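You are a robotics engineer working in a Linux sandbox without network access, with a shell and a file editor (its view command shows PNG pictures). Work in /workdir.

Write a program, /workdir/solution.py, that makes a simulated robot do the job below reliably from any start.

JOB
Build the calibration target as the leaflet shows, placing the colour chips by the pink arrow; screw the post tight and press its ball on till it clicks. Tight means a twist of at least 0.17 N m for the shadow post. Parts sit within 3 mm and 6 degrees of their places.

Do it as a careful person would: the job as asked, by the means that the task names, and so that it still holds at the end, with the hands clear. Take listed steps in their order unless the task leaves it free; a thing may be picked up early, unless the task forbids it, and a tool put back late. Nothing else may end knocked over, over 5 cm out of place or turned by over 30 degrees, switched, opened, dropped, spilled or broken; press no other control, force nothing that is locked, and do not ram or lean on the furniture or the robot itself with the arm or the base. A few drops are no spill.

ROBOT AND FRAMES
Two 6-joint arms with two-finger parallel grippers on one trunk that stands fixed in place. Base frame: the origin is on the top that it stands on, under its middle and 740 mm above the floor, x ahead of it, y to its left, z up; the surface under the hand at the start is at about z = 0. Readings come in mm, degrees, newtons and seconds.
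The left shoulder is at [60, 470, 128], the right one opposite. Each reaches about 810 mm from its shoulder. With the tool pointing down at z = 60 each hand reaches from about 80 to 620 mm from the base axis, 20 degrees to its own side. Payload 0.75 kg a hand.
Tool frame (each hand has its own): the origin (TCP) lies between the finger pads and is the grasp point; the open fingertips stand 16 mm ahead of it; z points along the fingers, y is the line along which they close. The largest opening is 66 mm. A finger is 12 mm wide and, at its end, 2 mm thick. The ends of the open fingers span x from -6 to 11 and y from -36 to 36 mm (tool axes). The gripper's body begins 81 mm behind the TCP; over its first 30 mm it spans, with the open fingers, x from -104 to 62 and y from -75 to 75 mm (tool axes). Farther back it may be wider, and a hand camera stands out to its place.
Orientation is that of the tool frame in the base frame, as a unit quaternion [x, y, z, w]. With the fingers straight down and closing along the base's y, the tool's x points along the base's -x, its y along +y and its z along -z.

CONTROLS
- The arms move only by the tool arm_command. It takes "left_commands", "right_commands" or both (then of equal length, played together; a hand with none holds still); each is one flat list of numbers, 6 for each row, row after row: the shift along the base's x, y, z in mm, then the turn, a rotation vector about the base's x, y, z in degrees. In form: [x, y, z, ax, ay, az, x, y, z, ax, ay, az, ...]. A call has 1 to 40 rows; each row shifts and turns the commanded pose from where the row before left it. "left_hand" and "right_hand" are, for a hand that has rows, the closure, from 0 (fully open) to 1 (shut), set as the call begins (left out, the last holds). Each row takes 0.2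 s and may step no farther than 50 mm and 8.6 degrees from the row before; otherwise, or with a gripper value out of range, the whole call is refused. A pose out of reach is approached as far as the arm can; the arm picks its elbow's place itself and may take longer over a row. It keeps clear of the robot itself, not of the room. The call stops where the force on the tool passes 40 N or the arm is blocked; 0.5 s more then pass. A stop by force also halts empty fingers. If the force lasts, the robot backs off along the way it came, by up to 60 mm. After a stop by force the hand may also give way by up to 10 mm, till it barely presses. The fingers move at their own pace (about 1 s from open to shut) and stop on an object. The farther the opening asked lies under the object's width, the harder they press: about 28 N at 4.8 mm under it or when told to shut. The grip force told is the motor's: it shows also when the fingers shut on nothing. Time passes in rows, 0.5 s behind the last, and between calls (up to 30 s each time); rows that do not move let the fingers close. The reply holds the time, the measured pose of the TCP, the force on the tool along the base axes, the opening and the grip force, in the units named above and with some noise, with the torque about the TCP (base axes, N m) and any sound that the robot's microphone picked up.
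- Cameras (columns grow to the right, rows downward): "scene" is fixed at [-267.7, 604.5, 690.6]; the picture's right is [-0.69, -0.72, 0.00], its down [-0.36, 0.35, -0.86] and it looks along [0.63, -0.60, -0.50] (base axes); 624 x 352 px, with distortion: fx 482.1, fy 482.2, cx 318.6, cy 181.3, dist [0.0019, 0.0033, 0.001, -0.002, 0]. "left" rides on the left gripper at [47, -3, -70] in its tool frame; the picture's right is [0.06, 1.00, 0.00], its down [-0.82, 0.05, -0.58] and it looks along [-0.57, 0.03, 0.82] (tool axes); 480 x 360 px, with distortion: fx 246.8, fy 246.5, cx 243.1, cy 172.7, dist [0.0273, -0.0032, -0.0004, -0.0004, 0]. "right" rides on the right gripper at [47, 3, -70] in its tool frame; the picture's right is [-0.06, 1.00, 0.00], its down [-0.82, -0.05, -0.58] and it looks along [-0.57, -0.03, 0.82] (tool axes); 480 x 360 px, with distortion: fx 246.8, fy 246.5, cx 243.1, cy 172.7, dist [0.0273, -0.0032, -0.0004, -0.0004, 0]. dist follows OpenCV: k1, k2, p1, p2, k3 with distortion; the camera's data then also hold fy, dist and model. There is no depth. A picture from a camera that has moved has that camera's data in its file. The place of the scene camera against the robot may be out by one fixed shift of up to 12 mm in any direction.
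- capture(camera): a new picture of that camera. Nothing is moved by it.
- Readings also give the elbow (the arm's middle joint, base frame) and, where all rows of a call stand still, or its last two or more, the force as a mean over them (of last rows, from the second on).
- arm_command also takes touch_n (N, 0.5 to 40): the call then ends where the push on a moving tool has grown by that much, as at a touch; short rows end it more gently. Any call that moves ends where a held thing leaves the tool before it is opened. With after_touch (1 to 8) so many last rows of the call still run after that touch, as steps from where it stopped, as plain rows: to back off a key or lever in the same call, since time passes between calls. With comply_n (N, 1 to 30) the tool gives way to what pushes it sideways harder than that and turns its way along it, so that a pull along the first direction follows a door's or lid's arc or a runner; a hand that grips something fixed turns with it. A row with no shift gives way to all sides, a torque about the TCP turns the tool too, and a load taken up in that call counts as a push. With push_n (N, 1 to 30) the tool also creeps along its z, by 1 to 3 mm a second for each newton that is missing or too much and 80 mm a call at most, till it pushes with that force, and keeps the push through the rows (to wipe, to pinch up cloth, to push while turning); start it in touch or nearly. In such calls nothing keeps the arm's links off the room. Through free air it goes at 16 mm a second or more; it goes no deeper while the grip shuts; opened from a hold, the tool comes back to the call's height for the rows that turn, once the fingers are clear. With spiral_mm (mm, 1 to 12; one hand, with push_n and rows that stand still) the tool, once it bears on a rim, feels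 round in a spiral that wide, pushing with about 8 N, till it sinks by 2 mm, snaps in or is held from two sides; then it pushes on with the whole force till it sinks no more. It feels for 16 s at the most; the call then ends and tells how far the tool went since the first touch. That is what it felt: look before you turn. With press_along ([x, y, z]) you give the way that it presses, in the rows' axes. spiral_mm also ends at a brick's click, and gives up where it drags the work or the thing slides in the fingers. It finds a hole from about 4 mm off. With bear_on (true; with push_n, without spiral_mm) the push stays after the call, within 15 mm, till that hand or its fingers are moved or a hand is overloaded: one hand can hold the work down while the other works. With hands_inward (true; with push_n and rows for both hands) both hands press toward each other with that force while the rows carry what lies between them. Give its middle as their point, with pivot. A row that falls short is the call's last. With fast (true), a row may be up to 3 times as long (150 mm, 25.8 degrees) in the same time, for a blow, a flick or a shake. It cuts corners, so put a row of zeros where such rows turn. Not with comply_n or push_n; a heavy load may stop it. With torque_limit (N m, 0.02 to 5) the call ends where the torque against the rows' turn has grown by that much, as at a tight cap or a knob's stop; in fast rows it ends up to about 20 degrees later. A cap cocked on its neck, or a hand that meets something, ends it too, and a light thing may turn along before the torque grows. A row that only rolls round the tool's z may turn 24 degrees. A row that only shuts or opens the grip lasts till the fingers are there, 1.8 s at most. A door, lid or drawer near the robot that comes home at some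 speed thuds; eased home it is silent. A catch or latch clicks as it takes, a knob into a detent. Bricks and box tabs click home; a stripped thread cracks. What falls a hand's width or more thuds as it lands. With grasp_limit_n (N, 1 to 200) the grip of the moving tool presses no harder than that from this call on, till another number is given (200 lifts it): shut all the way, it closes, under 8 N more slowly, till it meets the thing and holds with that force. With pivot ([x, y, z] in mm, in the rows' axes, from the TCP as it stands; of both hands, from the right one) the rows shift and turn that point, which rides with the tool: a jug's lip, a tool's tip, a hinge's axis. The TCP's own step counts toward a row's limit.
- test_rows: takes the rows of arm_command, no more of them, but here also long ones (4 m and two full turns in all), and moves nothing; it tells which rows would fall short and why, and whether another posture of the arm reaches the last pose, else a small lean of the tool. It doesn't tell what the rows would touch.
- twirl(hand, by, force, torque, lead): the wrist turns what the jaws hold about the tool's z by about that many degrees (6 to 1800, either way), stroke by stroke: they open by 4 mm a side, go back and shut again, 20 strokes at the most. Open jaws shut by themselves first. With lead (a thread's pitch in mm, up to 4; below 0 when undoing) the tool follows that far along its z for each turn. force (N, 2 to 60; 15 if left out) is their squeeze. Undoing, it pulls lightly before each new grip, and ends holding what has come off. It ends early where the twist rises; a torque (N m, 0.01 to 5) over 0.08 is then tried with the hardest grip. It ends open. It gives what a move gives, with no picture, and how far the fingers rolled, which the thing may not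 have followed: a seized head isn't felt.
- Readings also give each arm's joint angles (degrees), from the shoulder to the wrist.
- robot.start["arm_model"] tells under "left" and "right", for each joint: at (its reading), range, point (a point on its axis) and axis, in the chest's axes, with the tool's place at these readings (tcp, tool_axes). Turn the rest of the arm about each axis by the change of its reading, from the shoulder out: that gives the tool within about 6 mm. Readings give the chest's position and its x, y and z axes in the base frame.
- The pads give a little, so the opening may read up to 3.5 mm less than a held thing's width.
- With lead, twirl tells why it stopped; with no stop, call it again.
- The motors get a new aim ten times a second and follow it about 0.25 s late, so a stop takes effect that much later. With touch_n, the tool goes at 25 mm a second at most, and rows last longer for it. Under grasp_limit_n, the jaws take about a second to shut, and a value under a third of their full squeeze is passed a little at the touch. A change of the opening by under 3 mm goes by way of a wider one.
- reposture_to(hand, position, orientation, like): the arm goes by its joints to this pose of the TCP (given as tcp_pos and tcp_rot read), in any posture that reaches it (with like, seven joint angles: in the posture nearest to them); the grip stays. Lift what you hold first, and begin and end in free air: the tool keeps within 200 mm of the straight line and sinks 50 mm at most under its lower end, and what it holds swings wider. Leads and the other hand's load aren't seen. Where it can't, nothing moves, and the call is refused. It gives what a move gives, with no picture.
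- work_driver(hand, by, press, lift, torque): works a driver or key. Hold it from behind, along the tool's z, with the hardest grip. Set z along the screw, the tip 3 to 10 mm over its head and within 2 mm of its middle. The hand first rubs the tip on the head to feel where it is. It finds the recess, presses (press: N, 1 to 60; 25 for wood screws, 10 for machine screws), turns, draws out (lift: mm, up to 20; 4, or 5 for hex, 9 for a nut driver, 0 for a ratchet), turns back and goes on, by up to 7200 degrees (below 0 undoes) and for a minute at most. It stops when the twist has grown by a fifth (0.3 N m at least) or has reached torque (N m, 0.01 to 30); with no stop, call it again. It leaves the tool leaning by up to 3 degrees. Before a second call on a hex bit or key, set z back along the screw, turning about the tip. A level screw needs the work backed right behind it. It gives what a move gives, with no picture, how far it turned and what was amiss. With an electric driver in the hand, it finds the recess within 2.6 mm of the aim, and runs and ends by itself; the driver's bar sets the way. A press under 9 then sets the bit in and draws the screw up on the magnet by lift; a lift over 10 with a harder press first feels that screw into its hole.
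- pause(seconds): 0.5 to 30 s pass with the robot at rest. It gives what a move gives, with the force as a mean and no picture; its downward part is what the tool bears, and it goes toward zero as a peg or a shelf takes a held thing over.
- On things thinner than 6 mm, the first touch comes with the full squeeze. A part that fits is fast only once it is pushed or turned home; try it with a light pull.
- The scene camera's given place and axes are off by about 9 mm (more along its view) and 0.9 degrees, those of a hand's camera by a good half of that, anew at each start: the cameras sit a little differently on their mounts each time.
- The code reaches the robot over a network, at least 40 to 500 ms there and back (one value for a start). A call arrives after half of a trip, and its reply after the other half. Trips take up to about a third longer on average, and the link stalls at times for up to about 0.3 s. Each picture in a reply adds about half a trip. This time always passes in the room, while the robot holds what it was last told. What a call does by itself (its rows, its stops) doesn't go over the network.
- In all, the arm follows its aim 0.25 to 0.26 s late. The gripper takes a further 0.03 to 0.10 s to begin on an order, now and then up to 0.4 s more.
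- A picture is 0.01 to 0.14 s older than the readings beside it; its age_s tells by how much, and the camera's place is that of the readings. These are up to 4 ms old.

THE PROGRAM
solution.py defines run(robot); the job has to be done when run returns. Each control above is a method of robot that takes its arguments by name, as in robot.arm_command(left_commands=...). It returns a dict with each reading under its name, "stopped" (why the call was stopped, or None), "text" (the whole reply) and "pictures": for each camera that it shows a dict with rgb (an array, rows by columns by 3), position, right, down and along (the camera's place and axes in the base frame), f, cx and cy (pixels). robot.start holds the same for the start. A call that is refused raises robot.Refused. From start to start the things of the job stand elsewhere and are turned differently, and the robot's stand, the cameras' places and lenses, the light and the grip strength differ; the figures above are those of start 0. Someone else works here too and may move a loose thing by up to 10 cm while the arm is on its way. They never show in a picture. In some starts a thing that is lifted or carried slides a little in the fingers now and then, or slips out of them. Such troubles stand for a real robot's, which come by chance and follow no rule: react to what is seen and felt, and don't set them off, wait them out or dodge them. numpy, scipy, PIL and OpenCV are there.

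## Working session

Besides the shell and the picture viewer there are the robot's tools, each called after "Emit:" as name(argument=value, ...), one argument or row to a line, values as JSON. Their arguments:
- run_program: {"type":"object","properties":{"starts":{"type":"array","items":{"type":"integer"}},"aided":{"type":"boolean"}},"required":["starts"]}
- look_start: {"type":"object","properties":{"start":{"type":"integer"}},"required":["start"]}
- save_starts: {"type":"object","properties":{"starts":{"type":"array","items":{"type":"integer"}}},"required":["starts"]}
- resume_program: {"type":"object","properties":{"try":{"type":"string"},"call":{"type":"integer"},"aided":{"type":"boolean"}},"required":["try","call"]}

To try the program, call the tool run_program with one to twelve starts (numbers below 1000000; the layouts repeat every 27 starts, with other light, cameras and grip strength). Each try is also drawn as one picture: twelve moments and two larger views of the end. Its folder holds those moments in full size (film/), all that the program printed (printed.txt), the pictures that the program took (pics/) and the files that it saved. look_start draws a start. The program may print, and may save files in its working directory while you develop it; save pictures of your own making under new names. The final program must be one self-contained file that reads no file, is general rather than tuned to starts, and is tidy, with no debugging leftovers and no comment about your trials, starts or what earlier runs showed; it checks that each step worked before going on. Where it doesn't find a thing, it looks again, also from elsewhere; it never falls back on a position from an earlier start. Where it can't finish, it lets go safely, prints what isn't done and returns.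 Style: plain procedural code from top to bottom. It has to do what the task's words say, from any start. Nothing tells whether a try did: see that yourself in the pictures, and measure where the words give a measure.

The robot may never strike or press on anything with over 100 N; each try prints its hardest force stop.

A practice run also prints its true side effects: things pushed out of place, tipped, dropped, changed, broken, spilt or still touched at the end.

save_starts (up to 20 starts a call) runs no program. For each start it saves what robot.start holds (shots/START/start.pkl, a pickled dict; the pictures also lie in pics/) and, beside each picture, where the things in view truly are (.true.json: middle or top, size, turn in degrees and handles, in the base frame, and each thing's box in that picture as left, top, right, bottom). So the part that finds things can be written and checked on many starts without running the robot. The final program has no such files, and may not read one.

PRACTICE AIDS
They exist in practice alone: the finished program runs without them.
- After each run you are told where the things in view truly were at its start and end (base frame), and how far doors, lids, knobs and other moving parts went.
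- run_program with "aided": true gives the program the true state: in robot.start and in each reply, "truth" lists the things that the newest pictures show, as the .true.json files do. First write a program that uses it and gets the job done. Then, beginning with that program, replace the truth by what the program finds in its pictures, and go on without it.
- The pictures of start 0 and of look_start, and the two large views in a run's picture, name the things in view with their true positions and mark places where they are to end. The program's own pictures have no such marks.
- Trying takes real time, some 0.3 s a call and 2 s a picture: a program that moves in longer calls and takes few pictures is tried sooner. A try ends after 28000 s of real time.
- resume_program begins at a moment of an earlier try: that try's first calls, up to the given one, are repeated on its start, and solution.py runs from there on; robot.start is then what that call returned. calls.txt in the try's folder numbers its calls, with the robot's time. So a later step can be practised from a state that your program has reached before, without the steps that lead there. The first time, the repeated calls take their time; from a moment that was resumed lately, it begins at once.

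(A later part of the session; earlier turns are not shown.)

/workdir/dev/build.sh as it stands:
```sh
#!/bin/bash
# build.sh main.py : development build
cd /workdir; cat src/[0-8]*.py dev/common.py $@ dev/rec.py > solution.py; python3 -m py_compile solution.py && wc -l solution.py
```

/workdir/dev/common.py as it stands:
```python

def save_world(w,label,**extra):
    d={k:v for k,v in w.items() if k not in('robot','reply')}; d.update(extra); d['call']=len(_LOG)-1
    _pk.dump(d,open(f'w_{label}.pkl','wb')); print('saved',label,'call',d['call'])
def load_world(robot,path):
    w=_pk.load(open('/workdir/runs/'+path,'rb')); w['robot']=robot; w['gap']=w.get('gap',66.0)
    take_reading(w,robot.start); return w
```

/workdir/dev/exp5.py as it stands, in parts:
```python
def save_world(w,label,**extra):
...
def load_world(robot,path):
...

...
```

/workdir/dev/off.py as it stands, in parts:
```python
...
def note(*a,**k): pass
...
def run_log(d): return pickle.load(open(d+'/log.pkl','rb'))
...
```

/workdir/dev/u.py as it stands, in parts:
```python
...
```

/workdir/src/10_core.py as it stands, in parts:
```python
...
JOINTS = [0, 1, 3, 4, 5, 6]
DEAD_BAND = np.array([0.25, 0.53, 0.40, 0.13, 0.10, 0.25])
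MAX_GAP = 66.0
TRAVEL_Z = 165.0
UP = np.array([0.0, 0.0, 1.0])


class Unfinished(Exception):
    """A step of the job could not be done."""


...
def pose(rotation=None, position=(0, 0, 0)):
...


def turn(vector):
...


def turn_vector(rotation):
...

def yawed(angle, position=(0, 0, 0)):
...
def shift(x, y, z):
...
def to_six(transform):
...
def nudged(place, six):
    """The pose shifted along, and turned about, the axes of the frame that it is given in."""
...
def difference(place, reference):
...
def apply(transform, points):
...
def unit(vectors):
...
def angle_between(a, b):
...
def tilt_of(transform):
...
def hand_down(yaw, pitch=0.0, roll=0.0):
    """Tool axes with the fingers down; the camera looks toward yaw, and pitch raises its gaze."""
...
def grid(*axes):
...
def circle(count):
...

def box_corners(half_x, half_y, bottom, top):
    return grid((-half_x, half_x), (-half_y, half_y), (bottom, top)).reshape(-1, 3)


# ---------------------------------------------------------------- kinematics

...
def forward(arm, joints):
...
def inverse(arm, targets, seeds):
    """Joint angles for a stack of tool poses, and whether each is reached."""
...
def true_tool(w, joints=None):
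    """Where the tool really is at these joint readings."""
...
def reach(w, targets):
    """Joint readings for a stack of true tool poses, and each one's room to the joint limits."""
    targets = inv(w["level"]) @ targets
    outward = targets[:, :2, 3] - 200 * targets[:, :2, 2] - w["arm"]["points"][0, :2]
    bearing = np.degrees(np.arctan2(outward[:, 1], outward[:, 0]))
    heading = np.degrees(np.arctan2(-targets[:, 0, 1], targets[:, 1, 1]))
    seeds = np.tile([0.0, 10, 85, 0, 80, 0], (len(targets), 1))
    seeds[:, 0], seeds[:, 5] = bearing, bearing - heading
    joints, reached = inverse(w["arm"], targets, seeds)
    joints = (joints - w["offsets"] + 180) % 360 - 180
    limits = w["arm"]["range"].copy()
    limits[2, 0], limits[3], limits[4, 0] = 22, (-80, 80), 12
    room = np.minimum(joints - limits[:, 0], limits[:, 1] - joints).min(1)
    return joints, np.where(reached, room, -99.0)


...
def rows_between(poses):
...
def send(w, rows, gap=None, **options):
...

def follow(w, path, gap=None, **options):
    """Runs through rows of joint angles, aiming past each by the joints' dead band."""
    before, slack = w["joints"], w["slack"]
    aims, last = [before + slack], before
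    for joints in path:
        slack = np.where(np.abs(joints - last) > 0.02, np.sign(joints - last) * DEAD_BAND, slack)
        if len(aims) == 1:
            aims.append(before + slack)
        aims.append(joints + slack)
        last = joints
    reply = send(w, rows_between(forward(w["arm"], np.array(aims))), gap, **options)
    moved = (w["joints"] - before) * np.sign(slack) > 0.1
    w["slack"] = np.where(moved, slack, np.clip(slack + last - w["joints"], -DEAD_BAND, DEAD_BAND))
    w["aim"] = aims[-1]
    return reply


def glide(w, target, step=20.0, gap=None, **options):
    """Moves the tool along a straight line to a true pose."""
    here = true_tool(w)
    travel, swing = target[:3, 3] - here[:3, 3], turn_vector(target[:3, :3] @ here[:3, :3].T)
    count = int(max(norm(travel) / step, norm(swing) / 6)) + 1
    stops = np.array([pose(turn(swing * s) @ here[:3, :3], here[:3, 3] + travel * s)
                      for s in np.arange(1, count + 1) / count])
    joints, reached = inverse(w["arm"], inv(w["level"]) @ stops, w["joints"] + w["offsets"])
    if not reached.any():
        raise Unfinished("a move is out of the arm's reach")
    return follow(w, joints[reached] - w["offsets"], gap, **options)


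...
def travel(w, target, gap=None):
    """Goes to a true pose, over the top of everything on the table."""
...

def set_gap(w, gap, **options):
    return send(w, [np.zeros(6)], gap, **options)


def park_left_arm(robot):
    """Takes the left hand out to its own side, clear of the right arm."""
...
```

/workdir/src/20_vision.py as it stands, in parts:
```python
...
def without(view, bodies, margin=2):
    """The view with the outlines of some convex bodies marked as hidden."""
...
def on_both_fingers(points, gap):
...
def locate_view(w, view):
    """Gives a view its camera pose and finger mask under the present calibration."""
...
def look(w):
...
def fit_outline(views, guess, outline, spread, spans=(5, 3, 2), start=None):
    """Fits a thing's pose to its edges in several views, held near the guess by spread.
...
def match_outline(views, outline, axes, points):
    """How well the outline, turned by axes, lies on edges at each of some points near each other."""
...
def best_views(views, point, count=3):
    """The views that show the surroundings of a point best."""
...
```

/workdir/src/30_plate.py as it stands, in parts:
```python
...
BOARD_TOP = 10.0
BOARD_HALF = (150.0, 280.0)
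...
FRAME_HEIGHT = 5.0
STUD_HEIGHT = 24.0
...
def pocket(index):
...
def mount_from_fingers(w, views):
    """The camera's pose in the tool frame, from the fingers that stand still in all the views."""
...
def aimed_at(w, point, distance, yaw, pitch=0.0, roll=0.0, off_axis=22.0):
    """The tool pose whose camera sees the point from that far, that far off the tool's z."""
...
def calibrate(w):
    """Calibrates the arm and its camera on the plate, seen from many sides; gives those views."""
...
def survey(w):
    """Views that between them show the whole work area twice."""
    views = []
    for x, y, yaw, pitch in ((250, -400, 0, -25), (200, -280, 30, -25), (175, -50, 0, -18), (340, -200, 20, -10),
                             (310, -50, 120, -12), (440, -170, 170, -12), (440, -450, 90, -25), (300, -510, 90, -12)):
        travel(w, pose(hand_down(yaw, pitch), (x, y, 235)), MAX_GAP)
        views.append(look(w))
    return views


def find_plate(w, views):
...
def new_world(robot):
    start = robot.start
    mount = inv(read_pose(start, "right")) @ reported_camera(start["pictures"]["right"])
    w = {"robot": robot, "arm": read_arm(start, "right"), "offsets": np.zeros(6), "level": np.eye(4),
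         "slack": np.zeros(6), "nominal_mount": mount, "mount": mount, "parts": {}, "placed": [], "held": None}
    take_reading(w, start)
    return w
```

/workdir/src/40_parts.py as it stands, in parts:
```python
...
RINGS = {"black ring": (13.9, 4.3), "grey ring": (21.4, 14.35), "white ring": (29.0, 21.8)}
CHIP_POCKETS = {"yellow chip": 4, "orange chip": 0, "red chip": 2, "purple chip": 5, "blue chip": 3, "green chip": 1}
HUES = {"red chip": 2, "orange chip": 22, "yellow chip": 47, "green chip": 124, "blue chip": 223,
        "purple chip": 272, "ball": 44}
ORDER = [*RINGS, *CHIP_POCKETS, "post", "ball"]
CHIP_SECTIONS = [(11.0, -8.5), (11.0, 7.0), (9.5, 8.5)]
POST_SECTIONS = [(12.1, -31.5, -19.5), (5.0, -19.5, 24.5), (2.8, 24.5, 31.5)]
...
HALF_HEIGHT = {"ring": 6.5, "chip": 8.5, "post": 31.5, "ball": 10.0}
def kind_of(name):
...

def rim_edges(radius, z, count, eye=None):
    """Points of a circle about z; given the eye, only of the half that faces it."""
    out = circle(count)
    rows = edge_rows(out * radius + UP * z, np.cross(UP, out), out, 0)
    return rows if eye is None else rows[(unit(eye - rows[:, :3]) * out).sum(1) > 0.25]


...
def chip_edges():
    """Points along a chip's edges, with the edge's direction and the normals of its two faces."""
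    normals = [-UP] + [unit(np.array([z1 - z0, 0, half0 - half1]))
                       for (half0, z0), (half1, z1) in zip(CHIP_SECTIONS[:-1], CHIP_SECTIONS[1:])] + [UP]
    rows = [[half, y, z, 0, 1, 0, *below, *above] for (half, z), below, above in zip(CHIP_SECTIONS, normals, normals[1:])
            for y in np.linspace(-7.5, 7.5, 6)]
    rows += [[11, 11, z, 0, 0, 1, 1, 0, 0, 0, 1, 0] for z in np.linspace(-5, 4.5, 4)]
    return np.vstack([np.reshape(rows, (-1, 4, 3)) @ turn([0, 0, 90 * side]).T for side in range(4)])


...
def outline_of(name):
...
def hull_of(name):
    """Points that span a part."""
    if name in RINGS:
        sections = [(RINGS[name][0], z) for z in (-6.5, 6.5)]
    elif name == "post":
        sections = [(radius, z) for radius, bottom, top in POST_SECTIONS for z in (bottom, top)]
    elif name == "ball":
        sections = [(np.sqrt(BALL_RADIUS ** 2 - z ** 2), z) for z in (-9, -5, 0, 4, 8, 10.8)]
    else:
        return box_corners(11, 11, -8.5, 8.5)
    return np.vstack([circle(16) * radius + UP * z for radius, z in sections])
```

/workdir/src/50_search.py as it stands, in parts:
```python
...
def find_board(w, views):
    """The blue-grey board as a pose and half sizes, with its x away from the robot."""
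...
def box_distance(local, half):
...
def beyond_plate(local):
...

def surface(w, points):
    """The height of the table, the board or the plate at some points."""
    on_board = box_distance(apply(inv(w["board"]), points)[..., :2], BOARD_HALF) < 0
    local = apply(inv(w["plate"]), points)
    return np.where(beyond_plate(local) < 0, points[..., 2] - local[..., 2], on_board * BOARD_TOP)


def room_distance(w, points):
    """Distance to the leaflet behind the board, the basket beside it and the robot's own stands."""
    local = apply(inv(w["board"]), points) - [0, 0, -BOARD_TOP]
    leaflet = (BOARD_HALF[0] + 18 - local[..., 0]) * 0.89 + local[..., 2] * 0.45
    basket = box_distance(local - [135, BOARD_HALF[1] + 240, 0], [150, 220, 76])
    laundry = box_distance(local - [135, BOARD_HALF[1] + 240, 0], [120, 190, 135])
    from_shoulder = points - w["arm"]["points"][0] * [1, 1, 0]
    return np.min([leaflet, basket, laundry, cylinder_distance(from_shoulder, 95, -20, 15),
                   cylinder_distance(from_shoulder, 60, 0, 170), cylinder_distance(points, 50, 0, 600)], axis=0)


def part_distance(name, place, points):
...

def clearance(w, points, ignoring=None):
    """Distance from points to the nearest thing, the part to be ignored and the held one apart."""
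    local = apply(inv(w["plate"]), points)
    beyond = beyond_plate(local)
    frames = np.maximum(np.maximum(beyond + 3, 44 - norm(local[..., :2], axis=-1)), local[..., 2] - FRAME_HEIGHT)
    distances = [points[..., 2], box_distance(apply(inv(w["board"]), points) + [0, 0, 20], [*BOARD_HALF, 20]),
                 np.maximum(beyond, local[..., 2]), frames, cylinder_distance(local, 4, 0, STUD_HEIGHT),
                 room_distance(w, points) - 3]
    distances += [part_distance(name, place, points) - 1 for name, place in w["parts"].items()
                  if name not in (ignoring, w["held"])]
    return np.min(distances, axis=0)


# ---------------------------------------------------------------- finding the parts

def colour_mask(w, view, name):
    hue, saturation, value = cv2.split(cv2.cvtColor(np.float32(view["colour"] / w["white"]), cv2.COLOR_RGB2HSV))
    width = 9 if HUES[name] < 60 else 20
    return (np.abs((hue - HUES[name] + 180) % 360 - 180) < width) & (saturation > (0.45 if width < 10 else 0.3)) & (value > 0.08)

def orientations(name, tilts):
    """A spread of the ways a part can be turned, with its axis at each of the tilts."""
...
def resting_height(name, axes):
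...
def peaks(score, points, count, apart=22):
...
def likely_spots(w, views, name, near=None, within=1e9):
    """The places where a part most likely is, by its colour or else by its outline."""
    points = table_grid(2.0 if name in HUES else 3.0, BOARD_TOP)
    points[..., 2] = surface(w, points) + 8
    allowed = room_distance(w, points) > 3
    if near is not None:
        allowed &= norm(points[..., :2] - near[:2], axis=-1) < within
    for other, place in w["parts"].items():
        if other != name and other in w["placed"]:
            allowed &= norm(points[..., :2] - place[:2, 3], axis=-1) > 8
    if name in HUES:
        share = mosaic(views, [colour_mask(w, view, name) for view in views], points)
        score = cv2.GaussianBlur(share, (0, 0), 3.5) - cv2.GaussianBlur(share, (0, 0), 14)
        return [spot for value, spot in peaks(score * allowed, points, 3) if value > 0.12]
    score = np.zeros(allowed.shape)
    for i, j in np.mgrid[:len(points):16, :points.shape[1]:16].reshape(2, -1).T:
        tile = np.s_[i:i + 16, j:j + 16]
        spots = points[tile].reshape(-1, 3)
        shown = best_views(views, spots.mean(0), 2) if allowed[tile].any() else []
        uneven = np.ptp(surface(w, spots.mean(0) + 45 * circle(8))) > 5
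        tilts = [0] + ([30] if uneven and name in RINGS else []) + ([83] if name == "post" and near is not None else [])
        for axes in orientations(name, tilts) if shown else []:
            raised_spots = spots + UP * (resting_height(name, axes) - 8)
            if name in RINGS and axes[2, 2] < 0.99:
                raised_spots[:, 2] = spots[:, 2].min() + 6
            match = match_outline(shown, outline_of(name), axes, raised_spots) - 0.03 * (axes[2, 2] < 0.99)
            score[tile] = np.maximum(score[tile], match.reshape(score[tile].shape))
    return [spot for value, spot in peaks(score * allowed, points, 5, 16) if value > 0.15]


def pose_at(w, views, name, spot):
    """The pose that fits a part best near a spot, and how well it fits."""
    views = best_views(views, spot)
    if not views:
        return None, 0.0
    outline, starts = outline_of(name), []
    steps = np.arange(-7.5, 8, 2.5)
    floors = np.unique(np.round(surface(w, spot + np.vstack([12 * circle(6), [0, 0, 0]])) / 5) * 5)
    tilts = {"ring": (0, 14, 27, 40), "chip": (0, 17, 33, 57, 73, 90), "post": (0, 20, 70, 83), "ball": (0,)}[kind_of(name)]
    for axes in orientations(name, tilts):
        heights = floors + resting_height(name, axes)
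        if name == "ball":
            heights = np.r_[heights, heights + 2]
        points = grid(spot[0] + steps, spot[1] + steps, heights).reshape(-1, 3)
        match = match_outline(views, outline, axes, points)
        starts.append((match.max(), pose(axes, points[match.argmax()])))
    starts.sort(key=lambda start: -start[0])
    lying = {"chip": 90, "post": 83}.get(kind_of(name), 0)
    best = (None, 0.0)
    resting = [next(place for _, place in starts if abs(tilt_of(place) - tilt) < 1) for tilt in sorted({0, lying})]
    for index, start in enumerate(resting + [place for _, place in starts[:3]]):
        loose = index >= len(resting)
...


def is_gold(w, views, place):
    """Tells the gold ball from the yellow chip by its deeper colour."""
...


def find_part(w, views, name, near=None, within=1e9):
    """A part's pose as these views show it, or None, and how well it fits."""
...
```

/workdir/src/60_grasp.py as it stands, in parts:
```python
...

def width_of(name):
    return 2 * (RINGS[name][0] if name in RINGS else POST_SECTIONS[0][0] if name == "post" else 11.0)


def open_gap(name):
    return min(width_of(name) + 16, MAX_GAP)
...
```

```bash
cd /workdir && python3 - <<'E'
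import re
s=open('src/10_core.py').read()
s=s.replace("DEAD_BAND = np.array([0.25, 0.53, 0.40, 0.13, 0.10, 0.25])","DEAD_BAND = np.array([0.25, 0.53, 0.38, 0.10, 0.10, 0.22])")
s=s.replace("TRAVEL_Z = 165.0\n","")
s=s.replace("limits[2, 0], limits[3], limits[4, 0] = 22, (-80, 80), 12","limits[2, 0], limits[3], limits[4, 0] = 37, (-80, 80), 12")
a=s.index("def follow("); b=s.index("def set_gap(")
s=s[:a]+'''def follow(w, path, gap=None, trust=1.0, **options):
    """Runs through rows of joint angles, aiming past each by the joints' dead band.

    Trust is the share of the final miss that is taken for lasting sag, not for chance or contact.
    """
    before, slack = w["joints"], w["slack"]
    aims, expected = [before + slack], before
    for joints in path:
        moving = np.abs(joints - expected) > 0.05
        slack = np.where(moving, np.sign(joints - expected) * DEAD_BAND, slack)
        if len(aims) == 1:
            aims.append(before + slack)
        expected = np.where(moving, joints, expected)
        aims.append(expected + slack)
    reply = send(w, rows_between(forward(w["arm"], np.array(aims))), gap, **options)
    lead = aims[-1] - w["joints"]
    driven = np.abs(np.diff(np.vstack([before, path]), axis=0)).sum(0) > 0.3
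    w["slack"] = lead + trust * (np.where(driven, slack, np.clip(lead, -DEAD_BAND, DEAD_BAND)) - lead)
    if reply["stopped"]:
        w["slack"] = np.zeros(6)
    return reply


def nearby_joints(w, tools):
    joints, reached = inverse(w["arm"], inv(w["level"]) @ np.array(tools), w["joints"] + w["offsets"])
    if not reached.all():
        raise Mishap("a move is out of the arm's reach")
    return joints - w["offsets"]


def glide(w, target, step=15.0, **options):
    """Moves the tool along a straight line to a true pose."""
    here = true_tool(w)
    way = difference(target, here)
    count = int(max(norm(way[:3]) / step, norm(way[3:]) / 6)) + 1
    return follow(w, nearby_joints(w, [nudged(here, way * (i + 1) / count) for i in range(count)]), **options)


def arrive(w, target, way, point, within):
    """Comes to a pose along a way, with the play of every joint taken up.

    The run is repeated until a point of the tool frame ends near enough to its line.
    """
    start, goal = nearby_joints(w, [shift(*(-12 * way)) @ target, target])
    run = np.where(goal < start, -1, 1) * np.maximum(np.abs(goal - start), 0.5)
    for attempt in range(7):
        reply = follow(w, [goal - run * left for left in (1, 1, 0.7, 0.4, 0.15, 0)], trust=0.6 if attempt else 0.9)
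        miss = apply(true_tool(w), point) - apply(target, point)
        if reply["stopped"] or norm(np.cross(miss, way)) < within * (1 + attempt / 8):
            break
    return reply


def sweep(w, start, goal, step=42.0):
    """Joint angles from one posture to another, with the tool never dipping below its ends."""
    coarse = true_tool(w, np.linspace(start, goal, 21))
    length = norm(np.diff(coarse[:, :3, 3], axis=0), axis=1).max() * 20
    swing = norm(turn_vector(coarse[1:, :3, :3] @ coarse[:-1, :3, :3].transpose(0, 2, 1)), axis=1).max() * 20
    path = np.linspace(start, goal, int(max(length / step, swing / 7.8)) + 2)[1:]
    frames = true_tool(w, path)
    frames[:, 2, 3] = np.maximum(frames[:, 2, 3], coarse[[0, -1], 2, 3].min())
    lifted, reached = inverse(w["arm"], inv(w["level"]) @ frames, path + w["offsets"])
    return list(np.where((reached & (lifted[:, 2] > 33))[:, None], lifted - w["offsets"], path))


def raised(w, joints, height):
    """The posture with the tool that high, drawn in toward the shoulder if its reach needs that."""
    frame = true_tool(w, joints)
    if frame[2, 3] >= height:
        return joints
    inward = np.r_[unit(w["arm"]["points"][0, :2] - frame[:2, 3]), 0]
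    options = [shift(*(inward * d + UP * (height - frame[2, 3]))) @ frame for d in (0, 10, 20, 35, 55, 80, -15, -30)]
    found, room = reach(w, np.array(options))
    found[:, 5] = joints[5] + (found[:, 5] - joints[5] + 180) % 360 - 180
    return found[np.argmax(room > 0)] if (room > 0).any() else joints


def route(w, target, height, step=42.0):
    """Joint angles that lead up to a height, across, and down to a true pose."""
    goal, room = reach(w, target[None])
    if room[0] < 0:
        raise Mishap("a place is out of the arm's reach")
    stops = [w["joints"], raised(w, w["joints"], height), raised(w, goal[0], height), goal[0]]
    legs = [sweep(w, a, b, step) for a, b in zip(stops[:-1], stops[1:]) if np.abs(a - b).max() > 0.01]
    return np.array([joints for leg in legs for joints in leg + leg[-1:]][:-1] or [goal[0]])


'''+s[b:]
s=s.replace('''class Unfinished(Exception):
    """A step of the job could not be done."""
''','''class Mishap(Exception):
    """An attempt at a step went wrong."""
''').replace("raise Unfinished(","raise Mishap(")
open('src/10_core.py','w').write(s)

s=open('src/30_plate.py').read()
s=s.replace("travel(w, pose(hand_down(yaw, pitch), (x, y, 235)), MAX_GAP)","follow(w, route(w, pose(hand_down(yaw, pitch), (x, y, 235)), 180))")
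s=s.replace("(310, -50, 120, -12)","(300, -65, 120, -10)")
s=s.replace('"parts": {}, "placed": [], "held": None}','"parts": {}, "placed": [], "held": None,\n         "false_spots": []}')
open('src/30_plate.py','w').write(s)

s=open('src/40_parts.py').read()
s=s.replace("CHIP_SECTIONS = [(11.0, -8.5), (11.0, 7.0), (9.5, 8.5)]","CHIP_SECTIONS = [(10.0, -8.5), (11.0, -6.5), (11.0, 6.5), (10.0, 8.5)]")
s=s.replace("np.linspace(-5, 4.5, 4)","np.linspace(-4.5, 4.5, 4)")
s=s.replace("        return box_corners(11, 11, -8.5, 8.5)\n","        return np.vstack([grid((-half, half), (-half, half), [z]).reshape(-1, 3) for half, z in CHIP_SECTIONS])\n")
s=s.replace('''def rim_edges(''','''def width_of(name):
    return 2 * (RINGS[name][0] if name in RINGS else POST_SECTIONS[0][0] if name == "post" else 11.0)


def rim_edges(''',1)
open('src/40_parts.py','w').write(s)
s=open('src/10_core.py').read()
a=s.index("def box_corners("); b=s.index("# ---------------------------------------------------------------- kinematics")
open('src/10_core.py','w').write(s[:a]+s[b:])
s=open('src/50_search.py').read().replace("raise Unfinished(","raise Mishap(")
open('src/50_search.py','w').write(s)
E
cd dev && python3 - <<'E'
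from off import *
w=pickle.load(open('/workdir/runs/014_start17/w_ready.pkl','rb'))
for x, y, yaw, pitch in ((250, -400, 0, -25), (200, -280, 30, -25), (175, -50, 0, -18), (340, -200, 20, -10),(300, -65, 120, -10), (440, -170, 170, -12), (440, -450, 90, -25), (300, -510, 90, -12)):
    print(reach(w,pose(hand_down(yaw, pitch), (x, y, 235))[None]))
E
```

```text
(array([[ 14.31, -13.97, 107.09,   5.95, 110.26,  16.12]]), array([15.74]))
(array([[ 47.21,  -8.05, 101.1 ,   7.39, 109.91,  19.19]]), array([16.09]))
(array([[ 66.93,  19.97,  62.91,  16.83, 102.78,  70.8 ]]), array([23.22]))
(array([[ 41.88,  12.53,  72.71,   3.51, 103.16,  23.31]]), array([22.84]))
(array([[ 62.69,  29.14,  46.92,  -9.16, 108.22, -58.97]]), array([9.92]))
(array([[  42.05,   20.73,   60.85,   -9.8 ,   90.02, -127.89]]), array([23.85]))
(array([[ 15.38,   7.01,  83.3 , -24.71,  95.31, -75.05]]), array([30.69]))
(array([[  0.54, -22.23, 111.57, -12.61,  89.89, -88.8 ]]), array([36.11]))
```

```bash
cd /workdir && python3 - <<'E'
s=open('src/50_search.py').read()
a=s.index("def surface("); b=s.index("def room_distance(")
s=s[:a]+'''def surface(w, points):
    """The height of the table, the board or the plate with its frames and rings at some points."""
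    on_board = box_distance(apply(inv(w["board"]), points)[..., :2], BOARD_HALF) < 0
    local = apply(inv(w["plate"]), points)
    in_frame = np.min([box_distance(apply(inv(pocket(index)), local)[..., :2], 15) for index in range(6)], axis=0) < 0
    on_rings = norm(local[..., :2], axis=-1) < max([RINGS[name][0] for name in w["placed"] if name in RINGS], default=0)
    on_plate = points[..., 2] - local[..., 2] + FRAME_HEIGHT * in_frame + 2 * HALF_HEIGHT["ring"] * on_rings
    return np.where(beyond_plate(local) < 0, on_plate, on_board * BOARD_TOP)


'''+s[b:]
s=s.replace('''def clearance(w, points, ignoring=None):
    """Distance from points to the nearest thing, the part to be ignored and the held one apart."""''','''def clearance(w, points):
    """Distance from points to the nearest thing that is not in the hand."""''')
s=s.replace('''    distances += [part_distance(name, place, points) - 1 for name, place in w["parts"].items()
                  if name not in (ignoring, w["held"])]
''','''    distances += [part_distance(name, place, points) - 1 for name, place in w["parts"].items()]
''')
s=s.replace('''        if other != name and other in w["placed"]:
            allowed &= norm(points[..., :2] - place[:2, 3], axis=-1) > 8
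''','''        if other != name and name not in HUES and not (other in RINGS and other in w["placed"]):
            allowed &= norm(points[..., :2] - place[:2, 3], axis=-1) > width_of(other) / 2
    for spot in w["false_spots"]:
        allowed &= norm(points[..., :2] - spot[:2], axis=-1) > 12
''')
a=s.index("def pose_at("); b=s.index("def is_gold(")
s=s[:a]+'''def pose_at(w, views, name, spot, known=None):
    """The pose that fits a part best near a spot or a known pose, and how well it fits."""
    views = best_views(views, spot)
    if not views:
        return None, 0.0
    outline, starts = outline_of(name), []
    steps = np.arange(-7.5, 8, 2.5)
    floors = np.unique(np.round(surface(w, spot + np.vstack([12 * circle(6), [0, 0, 0]])) / 5) * 5)
    tilts = {"ring": (0, 14, 27, 40), "chip": (0, 17, 33, 57, 73, 90), "post": (0, 20, 70, 83), "ball": (0,)}[kind_of(name)]
    for axes in orientations(name, tilts):
        heights = floors + resting_height(name, axes)
        if name == "ball":
            heights = np.r_[heights, heights + 2]
        points = grid(spot[0] + steps, spot[1] + steps, heights).reshape(-1, 3)
        match = match_outline(views, outline, axes, points)
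        starts.append((match.max(), pose(axes, points[match.argmax()])))
    starts.sort(key=lambda start: -start[0])
    lying = {"chip": 90, "post": 83}.get(kind_of(name), 0)
    resting = [next(place for _, place in starts if abs(tilt_of(place) - tilt) < 1) for tilt in sorted({0, lying})]
    best = (None, 0.0)
    for index, start in enumerate(resting + [place for _, place in starts[:3]] + [known] * (known is not None)):
        loose = index >= len(resting)
        spread = [4, 4, 2, 10, 10, 10] if loose else [4, 4, 1.5, 0.3, 0.3, 10]
        place, share, count = fit_outline(views, start, outline, spread, (4, 3, 2, 2))
        share = share * count / (count + 4) - 0.06 * loose
        if share > best[1]:
            best = (place, share)
    return best


'''+s[b:]
s+='''

def take_stock(w, views):
    """Finds every part that is still loose, the ones that are easiest to tell first."""
    for name in sorted(set(ORDER) - set(w["placed"]), key=lambda name: (name not in HUES, name == "black ring", -width_of(name))):
        w["parts"].pop(name, None)
        place, share = find_part(w, views, name)
        if share > GLIMPSED:
            w["parts"][name] = place
'''
s=s.replace('''# ---------------------------------------------------------------- finding the parts
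''','''# ---------------------------------------------------------------- finding the parts

GLIMPSED = 0.35
SEEN = 0.45

''')
open('src/50_search.py','w').write(s)
E
cat > src/60_grasp.py <<'E'


# ---------------------------------------------------------------- choosing where the hand goes

FINGERTIP = 16.0
APPROACH = 45.0
GRIP_REACH = {"ring": 3.5, "chip": 2.0, "post": 3.0, "ball": 5.0}
FITTING_PITCH = {"ring": 16, "chip": 16, "post": 5, "ball": 9}
RIGHTING_TILT = {"ring": 24, "chip": 32, "post": 8, "ball": 16}
FLIP = pose(turn([180, 0, 0]))


def hand_points(gap):
    """Points that span the hand in the tool frame: fingers, body, bracket, camera and wrist."""
    finger = np.vstack([grid(np.linspace(min(-6, -1.1 - 0.36 * back), 9 + 0.2 * back, 4),
                             np.linspace(0, 2.5 + 0.43 * back, 2 + (back > 10)), [FINGERTIP - back]).reshape(-1, 3)
                        for back in (0, 4, 9, 15, 22, 30, 39, 48, 58, 69)])
    blocks = [((-22, 25, 4), (-60, 60, 9), (-65, -50, 2)), ((-35, 35, 4), (-78, 78, 11), (-110, -81, 2)),
              ((-104, 62, 11), (-30, 30, 5), (-110, -81, 2)), ((-130, 60, 6), (-35, 35, 3), (-150, -125, 2)),
              ((30, 68, 3), (-24, 24, 4), (-85, -58, 2)), ((-45, 45, 3), (-45, 45, 3), (-260, -180, 3))]
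    return np.vstack(on_both_fingers(finger, gap) + [grid(*[np.linspace(*span) for span in block]).reshape(-1, 3)
                                                     for block in blocks])


def carried(tools, points):
    return points @ tools[:, :3, :3].transpose(0, 2, 1) + tools[:, None, :3, 3]


def backed_off(tool, distance):
    return tool @ shift(0, 0, -distance)


def opening(name, spare):
    return min(width_of(name) + spare, MAX_GAP)


def rate_poses(w, tools, gap, ways=(), least=1.0):
    """A cost for each tool pose with its ways out; infinite where it is out of reach or too tight."""
    tools, cost, points = np.array(tools), np.zeros(len(tools)), hand_points(gap)
    margin = np.clip((FINGERTIP - points[:, 2]) / 8, 0, 6)
    for way in (np.zeros(3), *ways):
        usable = np.isfinite(cost)
        if not usable.any():
            break
        moved = tools.copy()
        moved[:, :3, 3] += way
        joints, room = reach(w, moved[usable])
        spare = clearance(w, carried(moved[usable], points)) - margin
        rating = np.maximum(15 - room, 0) / 15 + np.abs(joints[:, 5]) / 500 + (np.maximum(7 - spare, 0) ** 2).sum(1) / 400
        cost[usable] += np.where((room > 2) & (spare.min(1) > least), rating, np.inf)
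    return cost


def rate_grasps(w, tools, gap, least=1.0):
    back = -np.array(tools)[:, :3, 2]
    return rate_poses(w, tools, gap, [back * 20, back * APPROACH, UP * 30], least)


def grip_pose(name, pitch):
    """The tool's pose in a part's frame, closing along its y."""
    axes = hand_down(0, pitch)
    middle = UP * np.mean(POST_SECTIONS[0][1:]) if name == "post" else np.zeros(3)
    depth = GRIP_REACH[kind_of(name)] + (2.0 if kind_of(name) == "chip" and abs(pitch) > FITTING_PITCH["chip"] else 0.0)
    return pose(axes, middle - axes[:, 2] * (FINGERTIP - depth))


def spins_of(name):
    return [yawed(angle) for angle in range(0, 360, 90 if kind_of(name) == "chip" else 15)]


def symmetries_of(name):
    return spins_of(name) + [FLIP @ spin for spin in spins_of(name) if kind_of(name) in ("chip", "ring")]


def turned_like(name, place, model):
    """The same pose, written with the axes that are nearest to a model's."""
    if name == "ball":
        return pose(model[:3, :3], place[:3, 3])
    place = max((place @ symmetry for symmetry in symmetries_of(name)), key=lambda option: np.trace(inv(model)[:3, :3] @ option[:3, :3]))
    return place if kind_of(name) == "chip" else place @ yawed(to_six(inv(place) @ model)[5])


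def choose_grasp(w, name):
    """Gives (symmetry, pitch, gap) of the best grasp; one that allows fitting the part at once comes first."""
    best = (np.inf, None)
    for size in np.arange(0, 181, 7.5):
        penalty = size / 10 + 4 * (size > FITTING_PITCH[kind_of(name)])
        if penalty >= best[0]:
            break
        options = [(symmetry, pitch, w["parts"][name] @ symmetry @ grip_pose(name, pitch))
                   for symmetry in symmetries_of(name) for pitch in {size, -size}]
        options = [option for option in options if tilt_of(option[2]) > 130 and abs(option[2][2, 1]) < 0.45]
        for spare, narrowness in ((16, 0), (8, 3)) if options else ():
            tools = [option[2] for option in options]
            cost = rate_grasps(w, tools, opening(name, spare)) + penalty + narrowness + 4 * np.abs(np.array(tools)[:, 2, 1])
            if cost.min() < best[0]:
                best = (cost.min(), (*options[cost.argmin()][:2], opening(name, spare)))
    if best[1] is None:
        raise Mishap(f"there is no way to grasp the {name}")
    return best[1]


def free_spots(w):
    """Open places on the board, within easy reach."""
    points = apply(w["board"], grid(np.arange(-105, 106, 15), np.arange(-235, 236, 15), [0]))
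    room = [beyond_plate(apply(inv(w["plate"]), points)), room_distance(w, points + 60 * UP) - 40]
    room += [norm(points[..., :2] - place[:2, 3], axis=-1) - width_of(name) / 2 for name, place in w["parts"].items()]
    radius = norm(points[..., :2] - w["arm"]["points"][0, :2], axis=-1)
    distance = norm(points[..., :2] - true_tool(w)[:2, 3], axis=-1)
    score = 200 + np.minimum(np.min(room, axis=0), 80) - 0.2 * np.maximum(np.abs(radius - 370) - 60, 0) - 0.04 * distance
    return [spot for _, spot in peaks(score, points, 3, 60)]


def choose_rest(w):
    """Where and how to lay the held part down so that it ends as nearly upright as can be."""
    name = w["held"]
    lean = -np.sign(inv(w["grip"])[0, 2])
    righting = RIGHTING_TILT[kind_of(name)]
    tilts = [tilt for tilt in range(0, 121, 8) if tilt <= righting or name == "ball"] + [83 if name == "post" else 90]
    spots, best = free_spots(w), (np.inf, None)
    for tilt in tilts:
        penalty = tilt / 12 + 8 * (tilt > righting)
        if penalty >= best[0]:
            break
        rests = [pose(axes, spot + UP * resting_height(name, axes)) for spot in spots
                 for axes in (turn([0, 0, yaw]) @ turn([0, -lean * tilt, 0]) for yaw in range(0, 360, 30))]
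        tools = [rest @ inv(w["grip"]) for rest in rests]
        cost = rate_grasps(w, tools, opening(name, 12), -1) + penalty + np.repeat([0, 0.5, 1], 12)
        if cost.min() < best[0]:
            best = (cost.min(), rests[cost.argmin()])
    if best[1] is None:
        raise Mishap(f"there is no place to lay the {name} down")
    return best[1]


def travel(w, target, gap=None):
    """Goes to a true pose along the lowest route that is clear; a load is carried slowly."""
    name = w["held"]
    points = hand_points(w["gap"] if gap is None else max(gap, w["gap"]))
    if name:
        points = np.vstack([points, apply(w["grip"], hull_of(name))])
    needed = min(12 if name else 25, clearance(w, carried(np.array([true_tool(w), target]), points)).min() - 3)
    options = []
    for height in range(85 if name else 125, 246, 20):
        path = route(w, target, height, 42 if name is None else 14 if name == "ball" else 26)
        options.append((min(clearance(w, carried(true_tool(w, path), points)).min(), needed), path))
        if options[-1][0] >= needed:
            break
    room, path = max(options, key=lambda option: option[0])
    if room < min(needed, 2):
        raise Mishap("the hand's way is not clear")
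    follow(w, path, gap)
    check_hold(w)
    if norm(true_tool(w)[:3, 3] - target[:3, 3]) > 15:
        raise Mishap("the hand did not get to where it was sent")
E
cat > src/70_handle.py <<'E'


# ---------------------------------------------------------------- picking up and laying down

def look_at(w, point, distance, unlike=None):
    """A view of a point from a free pose, if possible along another line than a given one."""
    heading = np.degrees(np.arctan2(-true_tool(w)[0, 1], true_tool(w)[1, 1]))
    angles = grid(np.arange(-180, 180, 30), (-18, 0, 15, 30, 42)).reshape(-1, 2)
    tools = np.array([aimed_at(w, point, distance, heading + yaw, pitch) for yaw, pitch in angles])
    lines = unit(point - (tools @ w["mount"])[:, :3, 3])
    cost = rate_poses(w, tools, MAX_GAP, least=12) + np.abs(angles[:, 0]) / 150 + np.abs(lines[:, 2] + 0.85) * 6
    for line in [] if unlike is None else unlike:
        cost += np.maximum(55 - np.degrees(np.arccos(np.clip(lines @ line, -1, 1))), 0) / 12
    if not np.isfinite(cost.min()):
        raise Mishap("there is no place to look from")
    travel(w, tools[cost.argmin()], None if w["held"] else MAX_GAP)
    return dict(look(w), line=lines[cost.argmin()])


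def look_around(w, point, distance, count):
    views = []
    for _ in range(count):
        views.append(look_at(w, point, distance, [view["line"] for view in views]))
    return views


def locate(w, name):
    """Makes sure where a part lies, searching ever wider for it; gives the close views of it."""
    for _ in range(6):
        if name not in w["parts"]:
            take_stock(w, survey(w))
        if name not in w["parts"]:
            w["false_spots"] = []
            continue
        known = w["parts"][name]
        views = look_around(w, known[:3, 3], 175 + 35 * (name == "post"), 1)
        place, share = pose_at(w, views, name, known[:3, 3], known)
        note("locate", name=name, share=share, place=place, known=known)
        if share > SEEN:
            w["parts"][name] = place
            return views
        del w["parts"][name]
        views += look_around(w, known[:3, 3] * [1, 1, 0], 290, 2)
        place, share = find_part(w, views, name, known[:3, 3], 150)
        note("look_for", name=name, share=share, place=place, known=known)
        if share > SEEN and norm(place[:3, 3] - known[:3, 3]) > 2:
            w["parts"][name] = place
        else:
            w["false_spots"].append(known[:3, 3])
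    raise Mishap(f"the {name} was not found")


def check_hold(w):
    """Notices a part that has left the fingers, and guesses that it lies below them."""
    name = w["held"]
    if name and (w["gap"] < width_of(name) - 7 or "left the" in str(w["reply"]["stopped"])):
        below = (true_tool(w) @ w["grip"])[:3, 3]
        w["held"], w["parts"][name] = None, shift(*below[:2], surface(w, below) + HALF_HEIGHT[kind_of(name)])
        raise Mishap(f"the {name} slipped out of the fingers")


def pick_up(w, name):
    views = locate(w, name)
    for _ in range(3):
        planned = w["parts"][name]
        symmetry, pitch, gap = choose_grasp(w, name)
        hold = symmetry @ grip_pose(name, pitch)
        travel(w, backed_off(planned @ hold, APPROACH), gap)
        views.append(look(w))
        place, share = pose_at(w, views, name, planned[:3, 3], planned)
        here = share > 0 and fit_outline(views[-1:], place, outline_of(name), [0.5] * 6, (2,))[1]
        note("pregrasp", name=name, share=share, here=here, place=place, planned=planned, pitch=pitch, gap=gap)
        if share < SEEN or here < SEEN:
            raise Mishap(f"the {name} has been moved")
        w["parts"][name] = place = turned_like(name, place, planned)
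        change = difference(place, planned)
        if norm(change[:3]) < 5 and norm(change[3:]) < 10 and np.isfinite(rate_grasps(w, [place @ hold], gap, 0)[0]):
            break
    else:
        raise Mishap(f"the {name} does not show clearly")
    tool = place @ hold
    arrive(w, backed_off(tool, 15), tool[:3, 2], [0, 0, 12], 0.9)
    glide(w, true_tool(w) @ shift(0, 0, (inv(true_tool(w)) @ tool)[2, 3]), 4, trust=0)
    miss = (inv(tool) @ true_tool(w))[:3, 3]
    note("descended", name=name, miss=miss)
    if miss[2] < -3.5 or norm(miss[:2]) > 3.5:
        glide(w, backed_off(tool, APPROACH), trust=0)
        raise Mishap(f"the fingers met something on their way to the {name}")
    set_gap(w, 0)
    note("closed", name=name, gap=w["gap"])
    if not -4.5 < w["gap"] - width_of(name) < 1.5:
        let_go(w, gap)
        raise Mishap(f"the fingers did not close on the {name}")
    w["held"], w["grip"], w["false_spots"] = name, inv(true_tool(w)) @ w["parts"].pop(name) @ symmetry, []
    w["grip"][1, 3] = 0
    glide(w, shift(0, 0, 30) @ true_tool(w), 10)
    check_hold(w)


def measure_grip(w, view):
    """Sees how the held part sits between the fingers, as it may have slid there."""
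    name, views = w["held"], [dict(view, camera=w["mount"])]
    outline = outline_of(name)
    starts = []
    for pitch in [0] if name == "ball" else range(-40, 41, 10):
        axes = turn([0, pitch, 0]) @ w["grip"][:3, :3]
        pivot = [0, 0, FINGERTIP - 4]
        points = pivot + turn([0, pitch, 0]) @ (w["grip"][:3, 3] - pivot) + grid(np.arange(-8, 8.1), [0], np.arange(-3, 9.1, 1.5)).reshape(-1, 3)
        match = match_outline(views, outline, axes, points)
        starts.append((match.max(), pose(axes, points[match.argmax()])))
    grip, share, _ = fit_outline(views, w["grip"], outline, [1.5, 1, 0.7, 1.5, 2, 1.5], (5, 3, 2, 2))
    slid, better, _ = fit_outline(views, max(starts, key=lambda start: start[0])[1], outline, [2, 1, 2, 2, 6, 2], (4, 3, 2, 2))
    note("grip", name=name, before=w["grip"], grip=grip, share=share, slid=slid, better=better, joints=view["joints"], gap=view["gap"])
    w["grip"] = slid if better > share + 0.05 else grip
    return max(share, better) > SEEN


def let_go(w, gap):
    set_gap(w, gap)
    w["held"] = None
    glide(w, backed_off(true_tool(w), APPROACH), 10)


def lay_down(w):
    """Sets the held part on the board, from where it can be taken again with a better grip."""
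    name = w["held"]
    measure_grip(w, look(w))
    rest = choose_rest(w)
    travel(w, shift(0, 0, 25) @ rest @ inv(w["grip"]))
    measure_grip(w, look(w))
    arrive(w, shift(0, 0, 4) @ rest @ inv(w["grip"]), -UP, [0, 0, 12], 3)
    glide(w, shift(0, 0, rest[2, 3] - (true_tool(w) @ w["grip"])[2, 3] - 0.7) @ true_tool(w), 1.5, trust=0)
    check_hold(w)
    w["parts"][name] = true_tool(w) @ w["grip"]
    note("rest", name=name, rest=rest, at=w["parts"][name])
    let_go(w, opening(name, 12))
E
cat > src/80_fit.py <<'E'


# ---------------------------------------------------------------- fitting the parts

ENTRY_HEIGHT = {"black ring": STUD_HEIGHT, "grey ring": 13.0, "white ring": 13.0, "post": 11.0, "ball": 7.0}


def target_of(w, name):
    """Where a part belongs."""
    if name in CHIP_POCKETS:
        return w["plate"] @ pocket(CHIP_POCKETS[name]) @ shift(0, 0, HALF_HEIGHT["chip"])
    return w["plate"] @ shift(0, 0, {"post": 44.5, "ball": 78.0}.get(name, HALF_HEIGHT["ring"]))


def measure_plate(w, view):
    """Brings the plate's pose up to date from a close view; says whether it is still about there."""
    bodies = [apply(w["parts"][name], hull_of(name)) for name in w["placed"]]
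    if w["held"]:
        bodies.append(apply(view["tool"] @ w["grip"], hull_of(w["held"])))
    view = without(view, bodies)
    plate, share, count = fit_outline([view], w["plate"], plate_outline, [2, 2, 1, 0.3, 0.3, 1], (5, 3, 2, 2))
    if share < 0.65:
        plate, share, count = fit_outline([view], w["plate"], plate_outline, [8, 8, 1, 0.3, 0.3, 6], (14, 10, 7, 5, 3, 2, 2))
    note("plate", before=w["plate"], plate=plate, share=share, count=count)
    if share < 0.55 or count < 25:
        return False
    w["plate"] = plate
    w["parts"].update({name: target_of(w, name) for name in w["placed"]})
    return True


def choose_spin(w):
    """The best way round to bring the held part to its place, or None if its grip won't do."""
    name = w["held"]
    tools = [target_of(w, name) @ spin @ inv(w["grip"]) for spin in spins_of(name)]
    cost = rate_grasps(w, tools, opening(name, 8), -1.5)
    cost += np.abs(reach(w, np.array(tools))[0][:, 5] - w["joints"][5]) / 400
    upright = angle_between(w["grip"][:3, 2], -UP) < FITTING_PITCH[kind_of(name)] + 5
    return spins_of(name)[cost.argmin()] if upright and np.isfinite(cost.min()) else None


def tool_over(w, spin, height, aside=(0, 0)):
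    """The tool pose that holds the part that high over its place."""
    return target_of(w, w["held"]) @ shift(*aside, height) @ spin @ inv(w["grip"])


def held_height(w):
    return (inv(target_of(w, w["held"])) @ true_tool(w) @ w["grip"])[2, 3]


def sink_to(w, height, step=1.5, **options):
    """Moves the held part straight along the plate's axis."""
    reply = glide(w, shift(*(w["plate"][:3, 2] * (height - held_height(w)))) @ true_tool(w), step, trust=0, **options)
    check_hold(w)
    return reply


def take_aim(w):
    """Measures the held part and the plate in one picture."""
    view = look(w)
    if not measure_grip(w, view):
        raise Mishap(f"the {w['held']} does not show between the fingers")
    if not measure_plate(w, view):
        raise Mishap("the plate has been moved")


def line_up(w, spin, height, aside=(0, 0)):
    """Brings the foot of the held part over the middle of its place."""
    foot = -UP * HALF_HEIGHT[kind_of(w["held"])]
    for _ in range(3):
        arrive(w, tool_over(w, spin, height, aside), -w["plate"][:3, 2], apply(w["grip"], foot), 0.55)
        check_hold(w)
        take_aim(w)
        miss = apply(inv(target_of(w, w["held"])) @ true_tool(w) @ w["grip"], foot)[:2] - aside
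        note("line_up", name=w["held"], miss=miss, height=held_height(w))
        if norm(miss) < 0.8:
            break


def insert(w, spin):
    """Lowers a ring or a chip home; where it lands on the rim, it is lifted and tried again."""
    name = w["held"]
    entry = ENTRY_HEIGHT.get(name, FRAME_HEIGHT)
    for aside in [(0, 0)] * 2 + list(0.8 * circle(5)[[0, 2, 4, 1, 3], :2]) + list(1.5 * circle(7)[[0, 3, 6, 2, 5, 1, 4], :2]):
        line_up(w, spin, entry + 2, aside)
        for level in [entry] + [13.0] * (name == "black ring") + [2.0]:
            sink_to(w, level - 3.3, 2)
            note("sunk", name=name, level=level, aside=aside, err=to_six(inv(target_of(w, name)) @ true_tool(w) @ w["grip"] @ inv(spin)))
            if held_height(w) > min(level - 1.7, 1e9 if level > 2 else 2) and level > 2 or level == 2 and held_height(w) > 2:
                break
        else:
            return
        sink_to(w, entry + 4, 4)
    raise Mishap(f"the {name} does not go in")


def is_in_place(w, name, views):
    """Looks whether a part sits at its place, level and turned right."""
    target = target_of(w, name)
    place, share, _ = fit_outline(views, target, outline_of(name), [1, 1, 1, 2, 2, 2], (4, 3, 2, 2))
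    error = to_six(inv(target) @ turned_like(name, place, target))
    note("verify", name=name, share=share, error=error)
    return share > SEEN and norm(error[:3]) < 2.5 and norm(error[3:]) < 5


def fit_part(w, name):
    """One attempt at bringing a part to its place."""
    if w["held"] is None:
        pick_up(w, name)
    spin = choose_spin(w)
    if spin is not None:
        travel(w, tool_over(w, spin, max(ENTRY_HEIGHT.get(name, 0) + 15, 38 * (name not in ("post", "ball")))))
        take_aim(w)
        spin = choose_spin(w)
    if spin is None:
        lay_down(w)
        return
    insert(w, spin)
    w["parts"][name] = target_of(w, name)
    let_go(w, opening(name, 8))
    w["placed"].append(name)
    view = look(w)
    measure_plate(w, view)
    if not is_in_place(w, name, [view]):
        w["placed"].remove(name)
        raise Mishap(f"the {name} does not sit right")
E
cat > dev/prep.py <<'E'

def prepare(w):
    park_left_arm(w['robot'])
    views=survey(w)
    w['finger_mount']=w['mount']=mount_from_fingers(w,views)
    find_plate(w,[locate_view(w,v) for v in views])
    views=[locate_view(w,v) for v in views+calibrate(w)]
    find_board(w,views)
    take_stock(w,views)
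    print('; '.join(f"{n[:4]} {np.round(p[:3,3]).astype(int)} T{round(tilt_of(p))}" for n,p in w['parts'].items()))
    return views

def work(w,names):
    for name in names:
        for attempt in range(8):
            try: fit_part(w,name)
            except Mishap as e: print(len(_LOG)-1,'MISHAP',e)
            if name in w['placed']: break
        else: return
        save_world(w,name.split()[0])
E
cat > dev/exp10.py <<'E'

def run(robot):
    w=load_world(robot,'011_start25/w_ready.pkl'); w['false_spots']=[]
    work(w,ORDER[:9])
E
cat > dev/show.py <<'E'
"""show.py run [kinds]: the notes of a run"""
from off import *
d=glob.glob('/workdir/runs/'+sys.argv[1]+'*')[0]; L,N=run_log(d); kinds=sys.argv[2:]
f=lambda x: np.round(x,1)
for i,k,n in N:
    if kinds and k not in kinds and n.get('name','').split(' ')[0] not in kinds: continue
    s=n.get('name','')[:6]
    if k in('locate','look_for'): print(i,k,s,round(n['share'],2),None if n['place'] is None else (f(n['place'][:3,3]),round(tilt_of(n['place'])),f(n['place'][:3,3]-n['known'][:3,3])))
    elif k=='pregrasp': print(i,k,s,round(n['share'],2),round(float(n['here']),2),None if n['place'] is None else (f(n['place'][:3,3]-n['planned'][:3,3]),round(tilt_of(n['place']))),'pitch',n['pitch'],'gap',n['gap'])
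    elif k=='grip': print(i,k,s,round(n['share'],2),f(difference(n['grip'],n['before'])),'|',round(n['better'],2),f(difference(n['slid'],n['before'])),'at',f(n['grip'][:3,3]))
    elif k=='plate': print(i,k,round(n['share'],2),round(n['count']),f(to_six(inv(n['before'])@n['plate'])))
    elif k=='rest': print(i,k,s,f(n['rest'][:3,3]),round(tilt_of(n['rest'])),f(difference(n['at'],n['rest'])))
    else: print(i,k,s,{a:(np.round(b,2) if not isinstance(b,(str,type(None))) else b) for a,b in n.items() if a!='name'})
E
dev/build.sh dev/prep.py dev/exp10.py
```

```text
1492 solution.py
```

Emit:
resume_program(
  try="011_start25",
  call=32,
)

```text
start 25: the program ran to its end; ended at 480 s after 245 calls; force stops 0; side effects: none; picture: runs/016_start25/film.png
truly, at the start (base frame, mm): target plate middle [360.0, -187.0, 30.0], turned -90.0 degrees; black target ring middle [469.0, -351.0, 17.0], turned -152.0 degrees; grey target ring middle [174.0, -297.0, 7.0], turned 153.0 degrees; white target ring middle [397.0, -370.0, 17.0], turned 1.0 degrees; red colour chip middle [403.0, 22.0, 19.0], turned 111.0 degrees; orange colour chip middle [312.0, -4.0, 19.0], turned 129.0 degrees; yellow colour chip middle [294.0, 45.0, 19.0], turned 178.0 degrees; green colour chip middle [457.0, -31.0, 19.0], turned 147.0 degrees; blue colour chip middle [350.0, -47.0, 19.0], turned -96.0 degrees; purple colour chip middle [191.0, -46.0, 9.0], turned -42.0 degrees; shadow post middle [254.0, -502.0, 42.0], turned 145.0 degrees; post ball middle [217.0, -399.0, 20.0], turned 13.0 degrees; blue t-shirt middle [508.0, 408.0, 39.0], its own corners (two of the hem, then the upper outer ends) [[569.0, 434.0, 5.0], [518.0, 386.0, 5.0], [401.0, 419.0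, 5.0], [484.0, 448.0, 5.0]], the middle of its top edge [492.0, 429.0, 82.0], 17% lying open; laundry basket middle [490.0, 288.0, 38.0], turned -180.0 degrees; orange t-shirt middle [480.0, 189.0, 39.0], its own corners (two of the hem, then the upper outer ends) [[475.0, 108.0, 6.0], [457.0, 184.0, 5.0], [578.0, 206.0, 5.0], [407.0, 128.0, 7.0]], the middle of its top edge [533.0, 281.0, 6.0], 17% lying open; target kit board middle [360.0, -232.0, 8.0], turned -90.0 degrees
truly, at the end (base frame, mm): target plate middle [360.0, -187.0, 30.0], turned -90.0 degrees; black target ring middle [360.0, -187.0, 33.0], turned -166.0 degrees; grey target ring middle [361.0, -188.0, 33.0], turned 152.0 degrees; white target ring middle [362.0, -188.0, 33.0], turned 30.0 degrees; red colour chip middle [420.0, -187.0, 35.0], turned -180.0 degrees; orange colour chip middle [330.0, -239.0, 35.0], turned 150.0 degrees; yellow colour chip middle [330.0, -135.0, 35.0], turned 120.0 degrees; green colour chip middle [391.0, -239.0, 35.0], turned 120.0 degrees; blue colour chip middle [390.0, -135.0, 35.0], turned -120.0 degrees; purple colour chip middle [300.0, -187.0, 35.0], turned 0.0 degrees; shadow post middle [254.0, -502.0, 42.0], turned 145.0 degrees; post ball middle [217.0, -399.0, 20.0], turned 13.0 degrees; target kit board middle [360.0, -232.0, 8.0], turned -90.0 degrees; blue t-shirt middle [508.0, 408.0, 39.0], its own corners (two of the hem, then the upper outer ends) [[569.0, 434.0, 5.0], [518.0, 386.0, 5.0], [401.0, 419.0, 5.0], [484.0, 448.0, 5.0]], the middle of its top edge [492.0, 429.0, 82.0], 17% lying open; leaflet middle [630.0, -188.0, 133.0], turned -90.0 degrees; laundry basket middle [490.0, 288.0, 38.0], turned -180.0 degrees
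4 MISHAP the black ring has been moved
saved black call 33
saved grey call 55
saved white call 78
91 MISHAP the hand did not get to where it was sent
saved yellow call 125
saved orange call 153
saved red call 174
saved purple call 196
saved blue call 216
saved green call 245
cpu 14.5 calls 245
```

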